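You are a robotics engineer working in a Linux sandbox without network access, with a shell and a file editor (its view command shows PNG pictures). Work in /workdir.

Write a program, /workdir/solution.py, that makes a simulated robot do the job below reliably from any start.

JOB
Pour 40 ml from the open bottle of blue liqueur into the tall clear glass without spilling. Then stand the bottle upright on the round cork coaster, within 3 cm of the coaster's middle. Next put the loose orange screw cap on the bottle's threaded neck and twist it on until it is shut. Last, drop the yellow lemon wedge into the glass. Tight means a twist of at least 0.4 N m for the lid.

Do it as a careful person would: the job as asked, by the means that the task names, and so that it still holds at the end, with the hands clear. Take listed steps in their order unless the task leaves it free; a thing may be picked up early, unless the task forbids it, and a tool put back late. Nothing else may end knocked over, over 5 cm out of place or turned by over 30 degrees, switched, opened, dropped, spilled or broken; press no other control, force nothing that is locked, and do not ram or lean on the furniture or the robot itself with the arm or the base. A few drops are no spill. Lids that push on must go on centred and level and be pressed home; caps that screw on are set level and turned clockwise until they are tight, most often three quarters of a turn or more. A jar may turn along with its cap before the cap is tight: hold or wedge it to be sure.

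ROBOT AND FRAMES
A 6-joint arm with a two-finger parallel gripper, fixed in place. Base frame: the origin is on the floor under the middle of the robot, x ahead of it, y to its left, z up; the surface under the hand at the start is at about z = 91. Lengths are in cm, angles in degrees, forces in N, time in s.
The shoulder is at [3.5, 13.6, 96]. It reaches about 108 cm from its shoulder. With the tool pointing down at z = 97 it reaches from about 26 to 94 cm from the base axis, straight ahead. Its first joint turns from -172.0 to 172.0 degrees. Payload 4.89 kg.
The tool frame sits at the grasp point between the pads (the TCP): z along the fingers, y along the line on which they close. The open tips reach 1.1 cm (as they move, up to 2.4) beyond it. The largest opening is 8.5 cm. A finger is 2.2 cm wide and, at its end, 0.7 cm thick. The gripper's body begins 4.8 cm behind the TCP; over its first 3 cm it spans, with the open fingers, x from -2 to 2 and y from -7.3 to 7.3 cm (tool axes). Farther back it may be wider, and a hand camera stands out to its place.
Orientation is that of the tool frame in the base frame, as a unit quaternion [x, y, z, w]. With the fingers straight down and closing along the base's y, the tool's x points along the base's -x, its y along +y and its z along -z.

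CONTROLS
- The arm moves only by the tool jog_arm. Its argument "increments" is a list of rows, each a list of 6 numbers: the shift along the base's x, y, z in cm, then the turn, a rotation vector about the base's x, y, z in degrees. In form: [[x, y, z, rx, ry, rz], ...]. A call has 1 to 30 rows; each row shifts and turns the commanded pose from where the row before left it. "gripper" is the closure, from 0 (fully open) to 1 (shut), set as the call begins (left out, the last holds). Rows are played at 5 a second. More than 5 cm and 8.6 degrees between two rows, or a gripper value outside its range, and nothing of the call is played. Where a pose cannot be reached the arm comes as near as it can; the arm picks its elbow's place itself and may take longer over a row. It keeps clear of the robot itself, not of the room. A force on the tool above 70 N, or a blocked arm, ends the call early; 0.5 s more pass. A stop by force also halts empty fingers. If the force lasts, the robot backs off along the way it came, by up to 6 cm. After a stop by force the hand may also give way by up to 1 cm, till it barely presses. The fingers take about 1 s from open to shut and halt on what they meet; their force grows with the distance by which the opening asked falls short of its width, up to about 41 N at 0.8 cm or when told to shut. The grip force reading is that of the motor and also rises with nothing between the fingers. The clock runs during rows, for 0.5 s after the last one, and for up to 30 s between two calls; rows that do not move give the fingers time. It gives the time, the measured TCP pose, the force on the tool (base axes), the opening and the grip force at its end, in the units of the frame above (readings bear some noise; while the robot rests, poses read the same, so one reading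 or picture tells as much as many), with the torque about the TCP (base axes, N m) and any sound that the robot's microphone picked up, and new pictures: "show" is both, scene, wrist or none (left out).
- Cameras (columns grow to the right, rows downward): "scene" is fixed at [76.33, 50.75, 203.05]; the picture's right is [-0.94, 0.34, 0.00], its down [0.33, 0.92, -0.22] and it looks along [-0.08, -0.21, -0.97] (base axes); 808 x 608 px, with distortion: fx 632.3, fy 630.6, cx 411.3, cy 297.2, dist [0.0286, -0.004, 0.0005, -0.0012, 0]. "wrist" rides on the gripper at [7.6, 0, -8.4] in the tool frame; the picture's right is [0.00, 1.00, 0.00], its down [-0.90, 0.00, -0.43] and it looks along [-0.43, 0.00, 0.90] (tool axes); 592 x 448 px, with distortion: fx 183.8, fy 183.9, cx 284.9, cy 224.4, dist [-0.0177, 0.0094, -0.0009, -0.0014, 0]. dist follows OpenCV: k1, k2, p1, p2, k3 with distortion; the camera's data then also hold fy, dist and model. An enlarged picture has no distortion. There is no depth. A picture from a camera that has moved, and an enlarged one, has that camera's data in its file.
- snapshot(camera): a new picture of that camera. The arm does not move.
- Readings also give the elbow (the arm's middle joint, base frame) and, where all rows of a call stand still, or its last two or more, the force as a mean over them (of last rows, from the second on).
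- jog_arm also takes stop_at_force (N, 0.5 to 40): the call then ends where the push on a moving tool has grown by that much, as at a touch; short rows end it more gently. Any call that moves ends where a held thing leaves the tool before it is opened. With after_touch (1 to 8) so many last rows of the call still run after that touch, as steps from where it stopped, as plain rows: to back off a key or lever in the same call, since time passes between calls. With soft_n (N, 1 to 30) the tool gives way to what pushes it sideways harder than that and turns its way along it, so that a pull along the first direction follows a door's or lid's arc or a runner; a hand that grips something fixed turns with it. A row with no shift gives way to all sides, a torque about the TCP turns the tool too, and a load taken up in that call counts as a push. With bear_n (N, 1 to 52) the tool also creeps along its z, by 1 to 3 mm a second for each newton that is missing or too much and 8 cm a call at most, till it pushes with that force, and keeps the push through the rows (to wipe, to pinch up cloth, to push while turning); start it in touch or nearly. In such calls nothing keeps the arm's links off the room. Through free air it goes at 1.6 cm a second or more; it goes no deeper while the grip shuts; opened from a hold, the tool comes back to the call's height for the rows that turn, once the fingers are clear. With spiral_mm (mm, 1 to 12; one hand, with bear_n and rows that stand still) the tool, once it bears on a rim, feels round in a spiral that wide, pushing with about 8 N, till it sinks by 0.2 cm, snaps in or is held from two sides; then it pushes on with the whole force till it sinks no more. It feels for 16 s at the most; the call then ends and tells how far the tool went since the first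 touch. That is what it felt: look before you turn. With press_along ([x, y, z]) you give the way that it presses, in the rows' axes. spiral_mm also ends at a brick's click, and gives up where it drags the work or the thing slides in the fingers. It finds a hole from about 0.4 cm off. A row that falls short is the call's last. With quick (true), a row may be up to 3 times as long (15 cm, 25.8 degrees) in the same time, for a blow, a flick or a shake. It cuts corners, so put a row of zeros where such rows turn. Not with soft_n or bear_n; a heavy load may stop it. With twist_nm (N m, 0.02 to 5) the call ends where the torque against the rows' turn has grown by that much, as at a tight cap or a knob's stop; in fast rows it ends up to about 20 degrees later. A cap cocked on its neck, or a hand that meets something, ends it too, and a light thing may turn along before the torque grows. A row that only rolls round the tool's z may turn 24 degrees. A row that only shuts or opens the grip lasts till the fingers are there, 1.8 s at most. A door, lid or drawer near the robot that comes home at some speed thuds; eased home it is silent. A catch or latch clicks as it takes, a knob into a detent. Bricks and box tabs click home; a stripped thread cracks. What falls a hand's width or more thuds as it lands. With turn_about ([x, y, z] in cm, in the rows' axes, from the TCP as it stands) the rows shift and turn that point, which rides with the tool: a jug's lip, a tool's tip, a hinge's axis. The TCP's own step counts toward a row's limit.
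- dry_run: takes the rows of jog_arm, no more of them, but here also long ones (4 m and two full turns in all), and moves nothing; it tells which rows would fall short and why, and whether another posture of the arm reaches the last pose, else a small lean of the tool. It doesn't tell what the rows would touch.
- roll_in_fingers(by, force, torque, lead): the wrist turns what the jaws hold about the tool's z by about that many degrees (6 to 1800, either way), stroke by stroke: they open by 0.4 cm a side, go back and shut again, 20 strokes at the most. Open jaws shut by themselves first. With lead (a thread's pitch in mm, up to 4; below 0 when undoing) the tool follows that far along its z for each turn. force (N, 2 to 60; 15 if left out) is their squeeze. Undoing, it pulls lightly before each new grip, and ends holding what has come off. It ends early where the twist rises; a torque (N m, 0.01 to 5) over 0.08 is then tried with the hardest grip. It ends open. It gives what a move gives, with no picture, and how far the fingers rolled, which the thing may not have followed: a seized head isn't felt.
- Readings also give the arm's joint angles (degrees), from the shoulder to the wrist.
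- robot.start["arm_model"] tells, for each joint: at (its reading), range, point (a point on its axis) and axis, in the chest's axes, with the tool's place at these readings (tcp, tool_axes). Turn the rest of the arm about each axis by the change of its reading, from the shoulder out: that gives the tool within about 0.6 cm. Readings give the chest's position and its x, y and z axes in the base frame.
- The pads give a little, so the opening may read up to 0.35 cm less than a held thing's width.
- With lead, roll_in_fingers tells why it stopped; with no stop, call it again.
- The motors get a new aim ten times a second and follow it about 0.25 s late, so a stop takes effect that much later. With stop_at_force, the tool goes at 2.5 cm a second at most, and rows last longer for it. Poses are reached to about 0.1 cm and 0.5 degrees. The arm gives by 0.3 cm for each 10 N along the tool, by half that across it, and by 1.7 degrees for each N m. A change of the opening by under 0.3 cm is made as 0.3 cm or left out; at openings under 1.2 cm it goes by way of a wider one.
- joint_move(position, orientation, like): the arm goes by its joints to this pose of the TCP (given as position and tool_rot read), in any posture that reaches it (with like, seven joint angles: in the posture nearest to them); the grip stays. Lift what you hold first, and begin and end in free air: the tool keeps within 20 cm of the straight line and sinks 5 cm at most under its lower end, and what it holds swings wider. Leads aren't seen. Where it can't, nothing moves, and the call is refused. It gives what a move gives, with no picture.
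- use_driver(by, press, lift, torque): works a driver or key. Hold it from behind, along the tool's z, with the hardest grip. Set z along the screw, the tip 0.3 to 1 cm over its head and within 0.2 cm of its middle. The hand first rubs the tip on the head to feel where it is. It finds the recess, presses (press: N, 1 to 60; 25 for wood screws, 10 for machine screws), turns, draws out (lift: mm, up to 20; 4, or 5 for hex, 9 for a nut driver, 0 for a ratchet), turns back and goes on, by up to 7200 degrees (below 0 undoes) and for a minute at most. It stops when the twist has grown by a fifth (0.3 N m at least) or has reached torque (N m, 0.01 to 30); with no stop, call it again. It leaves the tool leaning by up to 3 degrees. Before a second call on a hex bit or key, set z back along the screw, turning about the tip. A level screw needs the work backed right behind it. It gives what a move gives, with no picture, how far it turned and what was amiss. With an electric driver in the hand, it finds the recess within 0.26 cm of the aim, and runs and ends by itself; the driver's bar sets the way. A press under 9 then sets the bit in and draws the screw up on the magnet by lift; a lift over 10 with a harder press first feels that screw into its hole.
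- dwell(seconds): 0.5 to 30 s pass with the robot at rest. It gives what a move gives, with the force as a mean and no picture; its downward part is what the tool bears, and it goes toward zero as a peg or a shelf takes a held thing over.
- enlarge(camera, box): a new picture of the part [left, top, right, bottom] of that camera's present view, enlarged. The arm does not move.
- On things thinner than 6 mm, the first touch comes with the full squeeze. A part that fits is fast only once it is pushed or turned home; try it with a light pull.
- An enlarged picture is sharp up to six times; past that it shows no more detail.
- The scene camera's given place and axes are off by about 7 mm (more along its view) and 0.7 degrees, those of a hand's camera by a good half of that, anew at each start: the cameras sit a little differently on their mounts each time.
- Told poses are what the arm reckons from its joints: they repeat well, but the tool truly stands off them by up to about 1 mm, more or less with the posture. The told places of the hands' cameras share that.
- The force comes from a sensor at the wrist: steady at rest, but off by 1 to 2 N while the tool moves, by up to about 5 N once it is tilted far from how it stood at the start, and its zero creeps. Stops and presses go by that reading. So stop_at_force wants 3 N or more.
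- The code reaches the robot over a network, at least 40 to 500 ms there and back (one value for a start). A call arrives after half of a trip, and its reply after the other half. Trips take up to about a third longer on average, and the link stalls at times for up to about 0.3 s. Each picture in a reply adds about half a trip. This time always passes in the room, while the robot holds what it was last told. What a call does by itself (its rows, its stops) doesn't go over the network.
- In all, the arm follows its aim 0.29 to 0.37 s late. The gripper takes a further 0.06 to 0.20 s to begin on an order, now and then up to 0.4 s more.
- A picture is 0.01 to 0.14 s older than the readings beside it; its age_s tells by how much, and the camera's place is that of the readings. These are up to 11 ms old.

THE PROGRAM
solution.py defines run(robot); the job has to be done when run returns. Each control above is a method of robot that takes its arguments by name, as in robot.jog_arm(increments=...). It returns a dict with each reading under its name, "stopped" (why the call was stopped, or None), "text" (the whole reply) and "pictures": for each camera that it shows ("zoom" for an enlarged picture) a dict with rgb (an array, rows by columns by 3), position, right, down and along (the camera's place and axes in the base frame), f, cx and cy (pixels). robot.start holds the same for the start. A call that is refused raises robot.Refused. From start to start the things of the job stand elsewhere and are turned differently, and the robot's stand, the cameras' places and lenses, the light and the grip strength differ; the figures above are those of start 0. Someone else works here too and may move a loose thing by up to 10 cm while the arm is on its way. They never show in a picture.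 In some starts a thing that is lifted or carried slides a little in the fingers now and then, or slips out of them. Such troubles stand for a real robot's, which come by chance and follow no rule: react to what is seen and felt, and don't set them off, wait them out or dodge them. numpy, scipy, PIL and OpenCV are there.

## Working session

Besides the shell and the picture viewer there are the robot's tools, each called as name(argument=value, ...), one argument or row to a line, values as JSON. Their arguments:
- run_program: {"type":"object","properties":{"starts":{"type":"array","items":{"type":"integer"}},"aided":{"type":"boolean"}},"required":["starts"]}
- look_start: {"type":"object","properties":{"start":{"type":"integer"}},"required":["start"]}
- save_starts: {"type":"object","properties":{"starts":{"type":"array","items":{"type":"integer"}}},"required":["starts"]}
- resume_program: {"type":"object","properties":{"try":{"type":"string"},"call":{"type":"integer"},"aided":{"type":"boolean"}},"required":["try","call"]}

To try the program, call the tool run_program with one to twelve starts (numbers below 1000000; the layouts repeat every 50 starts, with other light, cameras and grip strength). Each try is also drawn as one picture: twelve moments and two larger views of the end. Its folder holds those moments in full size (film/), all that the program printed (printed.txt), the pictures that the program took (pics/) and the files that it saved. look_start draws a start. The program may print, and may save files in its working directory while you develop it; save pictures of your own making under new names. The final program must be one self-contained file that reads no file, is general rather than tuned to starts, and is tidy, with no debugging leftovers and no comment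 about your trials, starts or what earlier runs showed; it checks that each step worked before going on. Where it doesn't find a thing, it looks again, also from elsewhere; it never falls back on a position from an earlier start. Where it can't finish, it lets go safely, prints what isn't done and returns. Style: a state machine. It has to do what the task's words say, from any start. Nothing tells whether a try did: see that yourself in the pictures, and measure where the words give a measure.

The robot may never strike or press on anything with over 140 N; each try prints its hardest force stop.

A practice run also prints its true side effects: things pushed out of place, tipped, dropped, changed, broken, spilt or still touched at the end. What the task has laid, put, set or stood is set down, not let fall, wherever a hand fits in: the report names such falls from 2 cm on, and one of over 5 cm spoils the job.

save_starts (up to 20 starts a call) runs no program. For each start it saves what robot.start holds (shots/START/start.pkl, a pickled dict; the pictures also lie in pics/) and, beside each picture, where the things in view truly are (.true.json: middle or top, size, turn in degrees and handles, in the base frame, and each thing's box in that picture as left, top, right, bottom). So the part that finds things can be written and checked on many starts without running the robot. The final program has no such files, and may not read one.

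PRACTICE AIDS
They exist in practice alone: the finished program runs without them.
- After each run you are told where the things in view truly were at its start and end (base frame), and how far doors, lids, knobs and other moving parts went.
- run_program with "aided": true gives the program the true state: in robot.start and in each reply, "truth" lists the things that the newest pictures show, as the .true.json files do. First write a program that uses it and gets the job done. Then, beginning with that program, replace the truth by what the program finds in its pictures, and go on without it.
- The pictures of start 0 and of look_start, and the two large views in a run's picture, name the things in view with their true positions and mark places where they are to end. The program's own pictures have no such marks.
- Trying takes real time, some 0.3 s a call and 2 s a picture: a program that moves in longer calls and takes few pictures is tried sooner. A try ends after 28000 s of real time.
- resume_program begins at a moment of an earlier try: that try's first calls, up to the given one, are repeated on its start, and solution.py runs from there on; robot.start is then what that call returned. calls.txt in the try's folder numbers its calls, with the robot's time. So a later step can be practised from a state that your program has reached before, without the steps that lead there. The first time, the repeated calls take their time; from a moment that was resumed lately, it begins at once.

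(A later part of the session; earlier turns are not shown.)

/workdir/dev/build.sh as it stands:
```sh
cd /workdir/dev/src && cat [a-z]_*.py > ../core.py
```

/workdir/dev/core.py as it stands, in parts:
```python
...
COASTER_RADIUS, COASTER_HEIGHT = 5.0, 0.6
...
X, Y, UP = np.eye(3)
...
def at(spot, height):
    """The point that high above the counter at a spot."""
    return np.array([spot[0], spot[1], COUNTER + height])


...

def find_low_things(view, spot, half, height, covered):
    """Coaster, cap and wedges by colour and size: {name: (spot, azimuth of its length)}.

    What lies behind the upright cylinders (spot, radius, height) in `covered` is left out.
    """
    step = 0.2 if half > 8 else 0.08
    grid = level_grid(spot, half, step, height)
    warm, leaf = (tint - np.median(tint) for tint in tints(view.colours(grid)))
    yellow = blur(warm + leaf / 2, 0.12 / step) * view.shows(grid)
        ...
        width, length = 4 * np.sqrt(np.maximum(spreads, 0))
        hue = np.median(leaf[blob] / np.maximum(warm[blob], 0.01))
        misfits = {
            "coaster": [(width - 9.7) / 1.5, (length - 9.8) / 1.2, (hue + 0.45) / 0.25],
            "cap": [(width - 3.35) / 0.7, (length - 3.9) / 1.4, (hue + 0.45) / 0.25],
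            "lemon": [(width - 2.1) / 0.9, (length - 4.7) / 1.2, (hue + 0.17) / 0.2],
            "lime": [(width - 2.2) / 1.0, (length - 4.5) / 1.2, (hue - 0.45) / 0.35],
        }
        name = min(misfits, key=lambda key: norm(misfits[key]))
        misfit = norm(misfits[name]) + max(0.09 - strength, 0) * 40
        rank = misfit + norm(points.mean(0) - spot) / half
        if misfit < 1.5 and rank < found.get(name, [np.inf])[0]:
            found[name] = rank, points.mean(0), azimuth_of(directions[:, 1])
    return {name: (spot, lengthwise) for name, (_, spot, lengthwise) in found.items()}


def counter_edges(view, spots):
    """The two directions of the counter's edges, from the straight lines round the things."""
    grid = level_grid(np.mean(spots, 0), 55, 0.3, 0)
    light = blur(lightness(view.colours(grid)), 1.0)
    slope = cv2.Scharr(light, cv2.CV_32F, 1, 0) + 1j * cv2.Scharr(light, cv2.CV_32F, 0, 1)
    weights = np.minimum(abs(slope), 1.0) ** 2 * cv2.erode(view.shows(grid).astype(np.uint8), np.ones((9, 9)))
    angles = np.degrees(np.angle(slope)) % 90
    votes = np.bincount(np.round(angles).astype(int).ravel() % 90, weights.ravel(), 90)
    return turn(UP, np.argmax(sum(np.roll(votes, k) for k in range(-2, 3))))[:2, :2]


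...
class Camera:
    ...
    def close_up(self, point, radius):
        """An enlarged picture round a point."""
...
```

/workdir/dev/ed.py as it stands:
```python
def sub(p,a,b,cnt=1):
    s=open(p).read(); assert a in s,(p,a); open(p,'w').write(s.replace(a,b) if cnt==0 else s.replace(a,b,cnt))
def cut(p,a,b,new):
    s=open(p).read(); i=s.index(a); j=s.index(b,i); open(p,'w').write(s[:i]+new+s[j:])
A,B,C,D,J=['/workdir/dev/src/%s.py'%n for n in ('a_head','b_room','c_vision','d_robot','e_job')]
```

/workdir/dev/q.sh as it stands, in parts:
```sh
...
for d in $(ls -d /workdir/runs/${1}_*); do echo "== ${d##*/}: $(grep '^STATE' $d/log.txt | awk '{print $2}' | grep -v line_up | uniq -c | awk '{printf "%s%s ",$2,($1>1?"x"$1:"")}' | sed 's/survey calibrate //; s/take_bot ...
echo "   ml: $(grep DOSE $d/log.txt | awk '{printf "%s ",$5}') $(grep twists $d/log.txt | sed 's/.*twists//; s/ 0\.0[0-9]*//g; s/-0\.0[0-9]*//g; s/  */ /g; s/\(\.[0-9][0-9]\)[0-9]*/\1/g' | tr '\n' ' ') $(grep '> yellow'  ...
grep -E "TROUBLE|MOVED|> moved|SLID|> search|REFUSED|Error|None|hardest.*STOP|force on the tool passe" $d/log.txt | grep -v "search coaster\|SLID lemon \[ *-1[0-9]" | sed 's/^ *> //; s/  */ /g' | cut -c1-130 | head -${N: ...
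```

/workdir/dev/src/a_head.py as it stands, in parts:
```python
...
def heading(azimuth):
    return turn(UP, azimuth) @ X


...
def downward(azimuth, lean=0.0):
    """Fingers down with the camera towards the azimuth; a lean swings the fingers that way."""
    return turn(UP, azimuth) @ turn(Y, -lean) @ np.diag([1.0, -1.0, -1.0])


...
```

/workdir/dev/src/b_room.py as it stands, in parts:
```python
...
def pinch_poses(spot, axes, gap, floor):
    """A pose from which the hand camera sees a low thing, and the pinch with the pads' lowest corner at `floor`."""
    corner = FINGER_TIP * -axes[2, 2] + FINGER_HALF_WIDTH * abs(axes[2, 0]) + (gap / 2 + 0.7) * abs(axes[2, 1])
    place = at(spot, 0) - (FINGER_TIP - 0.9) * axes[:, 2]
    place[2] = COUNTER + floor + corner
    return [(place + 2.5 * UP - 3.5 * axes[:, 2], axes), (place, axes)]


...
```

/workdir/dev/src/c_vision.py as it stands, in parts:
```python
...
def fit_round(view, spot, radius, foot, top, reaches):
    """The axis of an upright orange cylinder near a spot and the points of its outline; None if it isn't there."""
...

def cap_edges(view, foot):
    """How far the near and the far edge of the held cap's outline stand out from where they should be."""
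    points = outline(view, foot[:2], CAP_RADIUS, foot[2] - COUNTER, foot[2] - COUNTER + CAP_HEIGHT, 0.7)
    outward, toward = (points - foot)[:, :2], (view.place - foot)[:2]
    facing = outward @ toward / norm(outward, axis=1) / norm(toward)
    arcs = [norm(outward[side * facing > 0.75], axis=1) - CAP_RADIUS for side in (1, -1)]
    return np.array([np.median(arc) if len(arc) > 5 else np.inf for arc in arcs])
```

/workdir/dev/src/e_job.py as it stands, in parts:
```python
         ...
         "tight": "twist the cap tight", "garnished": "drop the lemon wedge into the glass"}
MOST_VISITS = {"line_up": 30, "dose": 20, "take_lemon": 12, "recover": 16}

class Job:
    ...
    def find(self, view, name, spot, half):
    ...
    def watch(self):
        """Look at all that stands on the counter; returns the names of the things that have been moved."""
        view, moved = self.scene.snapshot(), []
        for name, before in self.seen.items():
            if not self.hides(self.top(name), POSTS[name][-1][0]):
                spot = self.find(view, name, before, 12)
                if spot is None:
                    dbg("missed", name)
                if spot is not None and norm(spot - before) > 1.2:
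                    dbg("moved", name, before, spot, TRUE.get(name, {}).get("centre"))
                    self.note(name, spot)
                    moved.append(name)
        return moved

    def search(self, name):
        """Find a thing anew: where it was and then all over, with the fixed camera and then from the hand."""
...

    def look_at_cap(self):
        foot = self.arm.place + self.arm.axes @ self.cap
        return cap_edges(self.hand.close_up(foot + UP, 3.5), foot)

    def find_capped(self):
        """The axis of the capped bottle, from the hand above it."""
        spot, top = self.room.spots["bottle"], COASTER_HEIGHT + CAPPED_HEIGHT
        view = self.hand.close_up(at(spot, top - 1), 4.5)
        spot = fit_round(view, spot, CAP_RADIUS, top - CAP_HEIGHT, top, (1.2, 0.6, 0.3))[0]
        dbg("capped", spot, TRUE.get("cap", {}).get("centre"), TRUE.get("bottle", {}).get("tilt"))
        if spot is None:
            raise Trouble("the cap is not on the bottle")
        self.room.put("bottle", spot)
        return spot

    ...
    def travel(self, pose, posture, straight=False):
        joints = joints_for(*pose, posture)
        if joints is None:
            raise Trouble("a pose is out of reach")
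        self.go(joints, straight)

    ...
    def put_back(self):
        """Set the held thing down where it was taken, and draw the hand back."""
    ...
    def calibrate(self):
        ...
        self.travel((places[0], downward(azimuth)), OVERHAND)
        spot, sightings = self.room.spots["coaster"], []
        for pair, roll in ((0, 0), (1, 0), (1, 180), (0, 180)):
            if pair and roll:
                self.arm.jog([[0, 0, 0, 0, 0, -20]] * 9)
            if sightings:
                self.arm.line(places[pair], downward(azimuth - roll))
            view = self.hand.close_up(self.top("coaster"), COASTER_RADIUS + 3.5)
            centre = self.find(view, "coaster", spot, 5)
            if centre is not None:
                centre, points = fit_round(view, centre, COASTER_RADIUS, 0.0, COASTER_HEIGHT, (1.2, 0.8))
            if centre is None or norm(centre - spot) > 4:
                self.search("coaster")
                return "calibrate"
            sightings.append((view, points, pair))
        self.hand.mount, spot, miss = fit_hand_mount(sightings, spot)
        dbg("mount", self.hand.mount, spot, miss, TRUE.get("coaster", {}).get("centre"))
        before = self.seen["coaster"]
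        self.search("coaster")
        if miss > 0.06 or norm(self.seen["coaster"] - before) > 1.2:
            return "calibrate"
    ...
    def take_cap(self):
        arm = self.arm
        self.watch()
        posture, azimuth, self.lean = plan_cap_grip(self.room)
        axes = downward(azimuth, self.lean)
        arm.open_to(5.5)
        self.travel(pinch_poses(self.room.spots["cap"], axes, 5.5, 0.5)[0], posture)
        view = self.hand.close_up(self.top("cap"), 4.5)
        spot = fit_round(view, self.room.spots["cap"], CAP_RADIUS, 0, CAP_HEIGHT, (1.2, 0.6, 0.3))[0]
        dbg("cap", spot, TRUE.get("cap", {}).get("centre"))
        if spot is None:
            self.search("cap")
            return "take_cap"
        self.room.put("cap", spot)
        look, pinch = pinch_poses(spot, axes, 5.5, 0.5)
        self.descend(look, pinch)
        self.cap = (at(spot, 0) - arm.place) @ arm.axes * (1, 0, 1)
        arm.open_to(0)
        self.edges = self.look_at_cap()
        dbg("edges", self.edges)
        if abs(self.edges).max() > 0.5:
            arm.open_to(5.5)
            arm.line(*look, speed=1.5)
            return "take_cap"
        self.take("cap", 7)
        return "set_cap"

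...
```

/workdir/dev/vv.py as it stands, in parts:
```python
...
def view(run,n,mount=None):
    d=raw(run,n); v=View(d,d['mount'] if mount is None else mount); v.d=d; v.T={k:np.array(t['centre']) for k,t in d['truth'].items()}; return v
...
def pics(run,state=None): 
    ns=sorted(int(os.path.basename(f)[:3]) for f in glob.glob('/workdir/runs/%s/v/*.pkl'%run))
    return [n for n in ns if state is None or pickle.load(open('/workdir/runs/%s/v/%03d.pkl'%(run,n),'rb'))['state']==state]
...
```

```bash
cd /workdir/dev; sh build.sh; python vv.py 4 300 045_111:2,4,6 045_100:124; python - <<'E'
from vv import *
import core
src=open('core.py').read(); i=src.index('def find_low_things'); j=src.index('def counter_edges')
exec(src[i:j].replace("        name = min(misfits","        print('  w%.1f l%.1f hue%.2f s%.2f'%(width,length,hue,strength),points.mean(0))\n        name = min(misfits"),core.__dict__)
v=view('045_start111',4); print(core.find_low_things(v,v.d['spots']['coaster'],11,0.4,[]))
v=view('045_start100',124); print(core.find_low_things(v,v.d['spots']['lemon'],6.4,0.3,[]))
E
```

```text
  w9.8 l12.2 hue-0.46 s0.15 [46.66 28.11]
{}
  w2.0 l7.2 hue-0.20 s0.32 [102.39  -4.1 ]
{}
```

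View /workdir/dev/m.jpg

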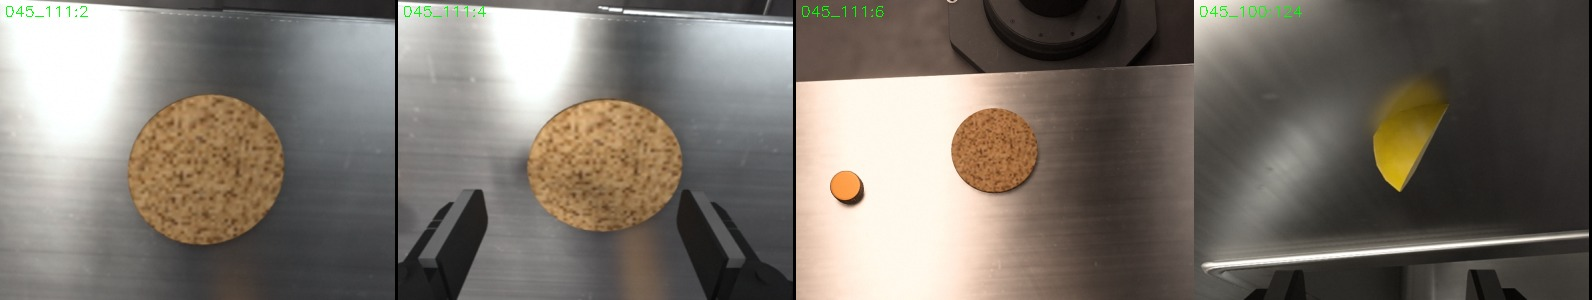

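```bash
cd /workdir/dev; cat > t13.py <<'E'
from vv import *
rng=np.random.default_rng(0); bad=0;n=0
for r in sorted(os.path.basename(x) for x in glob.glob('/workdir/runs/04[1-5]*') if os.path.isdir(x+'/v')):
    for k in pics(r,'calibrate')[:4]:
        v=view(r,k)
        if v.d['rgb'].shape[1]==808 or norm(v.told_place-v.d['tool'][0])>15: continue
        for a in range(0,360,60):
            c=fit_round(v,v.T['coaster'][:2]+2.6*heading(a)[:2],5,0,0.6,(3.0,1.2,0.8))[0]; n+=1
            if c is None or norm(c-v.T['coaster'][:2])>0.9: bad+=1; print(r,k,a,c)
print(bad,n)
E
python t13.py | tail -8; for s in 102 103 105 110; do grep -E "edges|(SLID|HELD) cap|sunk" ../runs/045_start$s/log.txt | sed 's/^ *> //; s/tilt.*//; s/  */ /g' | tr '\n' ';'; echo; done
```

```text
041_start9 2 300 [74.59 24.15]
041_start9 9 0 [75.55 25.94]
041_start9 9 60 [75.55 25.94]
041_start9 9 120 [75.55 25.94]
041_start9 9 180 [75.55 25.94]
041_start9 9 240 [75.55 25.94]
041_start9 9 300 [75.55 25.94]
12 570
edges [-0.13 0.09];HELD cap [-0.13 0.03 1.7 ] ;SLID cap [-0. 0.01 1.09] ;edges [-0.47 0.6 ];edges [-0.09 0.05];HELD cap [-0.1 -0. 1.67] ;SLID cap [ 0.01 -0.07 1.23] ;SLID cap [-0.01 -0.04 0.84] ;edges [-0.56 inf];SLID cap [-0.03 -0.02 0.54] ;SLID cap [-0.13 -0.03 1.04] ;edges [-0.1 0.04];HELD cap [-0.07 -0.02 1.74] ;edges [-0.17 0.14];sunk [-0.05 0.04 0.06] 0 320;sunk [-0.03 0.06 2.09];
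edges [-0.08 0.03];HELD cap [-0.07 -0.03 1.68] ;SLID cap [-0.12 0.03 1.23] ;edges [-0.34 0.47];SLID cap [-0.13 -0.04 0.69] ;SLID cap [-0.1 -0.01 1.05] ;edges [-0.1 0.02];HELD cap [ 0.01 -0.07 1.68] ;edges [-0.08 -0. ];sunk [0. 0.03 0.01] 0 320;sunk [0. 0.05 2.03];
edges [-0.16 0.03];HELD cap [-0.09 0.09 1.65] ;SLID cap [-0.15 -0.08 1.22] ;edges [-0.36 0.47];edges [-0.14 0.03];HELD cap [-0.08 0.05 1.69] ;edges [-0.23 0.25];edges [-0.14 0.05];HELD cap [-0.07 0.03 1.68] ;SLID cap [-0.13 -0.01 1.28] ;edges [-0.37 0.52];edges [-0.12 0.03];HELD cap [-0.04 0.07 1.59] ;edges [-0.16 0.07];sunk [-0.03 -0.02 1.8 ] 0 320;sunk [ 0.01 -0.06 2.07];
edges [-0.11 0.03];HELD cap [0.08 0.04 1.65] ;SLID cap [0.07 0.02 1.34] ;edges [-0.1 0.16];sunk [ 0.07 -0.03 2.02] 0 320;sunk [0. 0.06 2.32];
```

```bash
cd /workdir/dev; python - <<'E'
from ed import *
sub(B,'''abs(lean) / 8 + abs(bank) - posture \\''','''max(lean / 8, -lean / 5) + abs(bank) - posture \\''')
sub(J,'''            centre = self.find(view, "coaster", spot, 5)
            if centre is not None:
                centre, points = fit_round(view, centre, COASTER_RADIUS, 0.0, COASTER_HEIGHT, (1.2, 0.8))
            if centre is None or norm(centre - spot) > 4:
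''','''            centre, points = fit_round(view, spot, COASTER_RADIUS, 0.0, COASTER_HEIGHT, (3.0, 1.2, 0.8))
            if centre is None:
''')
sub(J,'''        if spot is None:
            self.search("lemon")
            return "take_lemon"
''','''        if spot is None:
            self.search("lemon")
            spot = self.room.spots["lemon"]
            self.travel(pinch_poses(before, axes, 4.5, 0.2)[0], posture)
''')
cut(J,'    def look_at_cap','    def find_capped','''    def look_at_cap(self):
        return self.hand.close_up(self.arm.place + self.arm.axes @ self.cap + UP, 3.5)

    def cap_edges(self, view, slide):
        """The edges of the held cap, had it slid so far along the fingers."""
        return edge_misses(view, self.arm.place + self.arm.axes @ (self.cap + (0, 0, slide)))

''')
sub(C,'def cap_edges(view, foot)','def edge_misses(view, foot)')
sub(J,'self.edges = self.look_at_cap()','self.edges = self.cap_edges(self.look_at_cap(), 0.0)')
sub(J,'''        edges = self.look_at_cap()
        dbg("edges", edges)
        if abs(edges - self.edges).max() > 0.2:
            self.put_back()
            return "take_cap"
''','''        view = self.look_at_cap()
        misfit, slide = min((norm(self.cap_edges(view, slide) - self.edges), slide) for slide in np.arange(-7, 8) / 10)
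        dbg("cap slide", slide, misfit)
        self.cap[2] += slide
        if misfit > 0.17 or not 2.2 < self.cap[2] < 3.6:
            self.put_back()
            return "take_cap"
''')
sub(J,'"take_lemon": 12, "recover": 16}','"take_cap": 12, "set_cap": 12, "take_lemon": 12, "recover": 16}')
E
sh build.sh; python - <<'E'
from vv import *
for l in (0,-10,10,-20,20,-30,30):
    ax=downward(0,l); p=pinch_poses((0,0),ax,5.5,0.5)[1][0]; print(l,(at((0,0),0)-p)@ax, downward(0,l)[2,0])
E
```

```text
0 [0.   0.   2.85] 0.0
-10 [0.27 0.   3.  ] -0.17364817766693033
10 [-0.27  0.    3.  ] 0.17364817766693033
-20 [0.59 0.   3.07] -0.34202014332566866
20 [-0.59  0.    3.07] 0.34202014332566866
-30 [0.91 0.   3.03] -0.49999999999999994
30 [-0.91  0.    3.03] 0.49999999999999994
```

```bash
cd /workdir; ls; ls dev dev/src; wc -l dev/src/*.py; cat solution.py; cat dev/build.sh; cat dev/wrap.py
```

```text
dev
pics
runs
shots
solution.py
start0
dev:
__pycache__
a.txt
b.txt
build.sh
core.py
d1.py
d2.py
ed.py
g1.py
g2.py
g3.py
l.sh
lib.py
low.pkl
m.jpg
mont.py
o.jpg
p1.py
paths.pkl
paths0.pkl
paths25.pkl
q.sh
s.sh
s1.py
s2.py
sheet.py
sheet0.jpg
sheet1.jpg
sheet2.jpg
sheet3.jpg
sheet4.jpg
src
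t1.py
t10.py
t11.py
t12.py
t13.py
t2.py
t3.py
t4.py
t4.txt
t5.py
t6.py
t7.py
t8.py
t9.py
tab.py
vis.py
vv.py
wrap.py

dev/src:
a_head.py
b_room.py
c_vision.py
d_robot.py
e_job.py
  154 dev/src/a_head.py
  409 dev/src/b_room.py
  263 dev/src/c_vision.py
  130 dev/src/d_robot.py
  577 dev/src/e_job.py
 1533 total
import sys; sys.path.insert(0,'/workdir/dev')
import wrap
def run(robot): wrap.run(robot)
cd /workdir/dev/src && cat [a-z]_*.py > ../core.py
"""dev harness: logs every call with the truth, checkpoints the job's state"""
import sys,os,pickle,json,time,traceback,importlib.util
import numpy as np
np.set_printoptions(precision=2,suppress=True,linewidth=220)
SH={'blue curacao bottle':'bottle','tall glass':'glass','coaster':'coaster','lemon wedge':'lemon','lid':'cap','lime wedge':'lime'}
def log(*a):
    with open('log.txt','a') as f: f.write(' '.join(str(x) for x in a)+'\n')
class Proxy:
    def __init__(s,robot,n=0):
        s._r=robot; s.start=robot.start; s.Refused=robot.Refused; s.n=n; s.T={}; s.shown={}; s.pics=0; s.see(robot.start)
    def see(s,r):
        out=''
        for t in r.get('truth') or []:
            if t['name'] not in SH: continue
            k=SH[t['name']]; s.T[k]=t; v=np.r_[t['centre'],t['yaw'],t['tilt']]; o=s.shown.get(k)
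            if o is None or abs(v-o)[:3].max()>0.25 or abs(v-o)[3:].max()>2:
                s.shown[k]=v; out+=' |%s %s y%g t%g'%(k,','.join('%.1f'%x for x in v[:3]),v[3],v[4])
        return out
    def slide(s,r):
        job=s.__dict__.get('job'); T={SH[t['name']]:t for t in r.get('truth') or [] if t['name'] in SH}
        if not job: return
        last=s.__dict__.setdefault('last',{}); h=job.holding
        for k,t in T.items():
            c=np.array(t['centre'])
            if k!=h and k in last and not(k=='cap' and c[2]>110) and np.linalg.norm(c-last[k])>1.0 and k!=s.__dict__.get('was'): log('   > MOVED',k,last[k],c,'tilt',t['tilt'],'hand',r.get('position'))
            last[k]=c
            if k==s.__dict__.get('was') and k!=h: s.was=None
        if h: s.was=h
        if h in T and 'tool_rot' in r:
            from scipy.spatial.transform import Rotation
            v=(np.array(T[h]['centre'])-r['position'])@Rotation.from_quat(r['tool_rot']).as_matrix(); o=s.__dict__.get('rel')
            if o is None or np.linalg.norm(v-o)>0.3: log('   > HELD' if o is None else '   > SLID',h,v,'tilt',T[h]['tilt'],'call',s.n); s.rel=v
        elif not h: s.rel=None
    def __getattr__(s,name):
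        if name.startswith('_'): raise AttributeError(name)
        f=getattr(s._r,name)
        def call(**k):
            try: r=f(**k)
            except Exception as e: log('  REFUSED',name,str(e)[:200]); raise
            s.n+=1; o={a:(round(b,2) if isinstance(b,float) else b) for a,b in k.items() if a not in('increments','position','orientation','like','box')}
            line='  #%d %s%s%s'%(s.n,name[:5],len(k['increments']) if 'increments' in k else '',' '+str(o).replace("'",'').replace(' ','') if o else '')
            if 'position' in r and name!='snapshot': line+=(' t%.1f p%s F%s T%s g%s'%(r['time'],r['position'],r.get('mean force',r['ft_force']),r['wrist_torque'],r['finger_gap'])).replace(', ',',')
            if r.get('stopped'): line+=' STOP '+r['stopped'][:50]
            std=('time','position','tool_rot','ft_force','wrist_torque','finger_gap','grasp_force','joint angles','elbow','chest','mean force','joints allow')
            ex=[l[:160] for l in r['text'].split('\n') if l and l!=r.get('stopped') and not l.startswith(std)] if not r.get('pictures') else []
            for c,p in (r.get('pictures') or {}).items():
                import cv2
                os.makedirs('v',exist_ok=True); d={a:b for a,b in p.items() if a!='rgb'}; d['png']=cv2.imencode('.png',p['rgb'])[1].tobytes(); d['truth']=dict(s.T,**{SH[t['name']]:t for t in r.get('truth') or [] if t['name'] in SH}); d['state']=getattr(s,'state',None)
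                job=getattr(s,'job',None)
                if job: d['mount']=(job.hand if k.get('camera')=='wrist' else job.scene).mount.copy(); d['tool']=(job.arm.place,job.arm.axes); d['spots']=dict(job.room.spots)
                pickle.dump(d,open('v/%03d.pkl'%s.n,'wb'))
            log(line,*ex,s.see(r)); s.slide(r)
            return r
        return call
def run(robot,resume=None,stop=None,hook=None):
    spec=importlib.util.spec_from_file_location('core','/workdir/dev/core.py'); core=importlib.util.module_from_spec(spec); sys.modules['core']=core; spec.loader.exec_module(core)
    P=Proxy(robot); core.dbg=lambda *a: log('   >',*a); core.TRUE=P.T
    if resume:
        class U(pickle.Unpickler):
            def persistent_load(s,i): return P
        P.n,name,job=U(open('/workdir/runs/%s/ck_%s.pkl'%resume,'rb')).load(); job.arm.robot=P
    else: job,name=core.Job(P),'survey'
    P.job=job
    if hook: hook(core,job,P)
    step=core.Job.step
    def stepped(self,name):
        class K(pickle.Pickler):
            def persistent_id(s,o): return 1 if o is P else None
        K(open('ck_%d.pkl'%P.n,'wb')).dump((P.n,name,self)); log('STATE',name,'call',P.n); P.state=name
        if name==stop or P.n>330: return None
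        return step(self,name)
    core.Job.step=stepped
    try: job.run(name)
    except Exception: log(traceback.format_exc()); print('CRASH',traceback.format_exc()[-200:])
```

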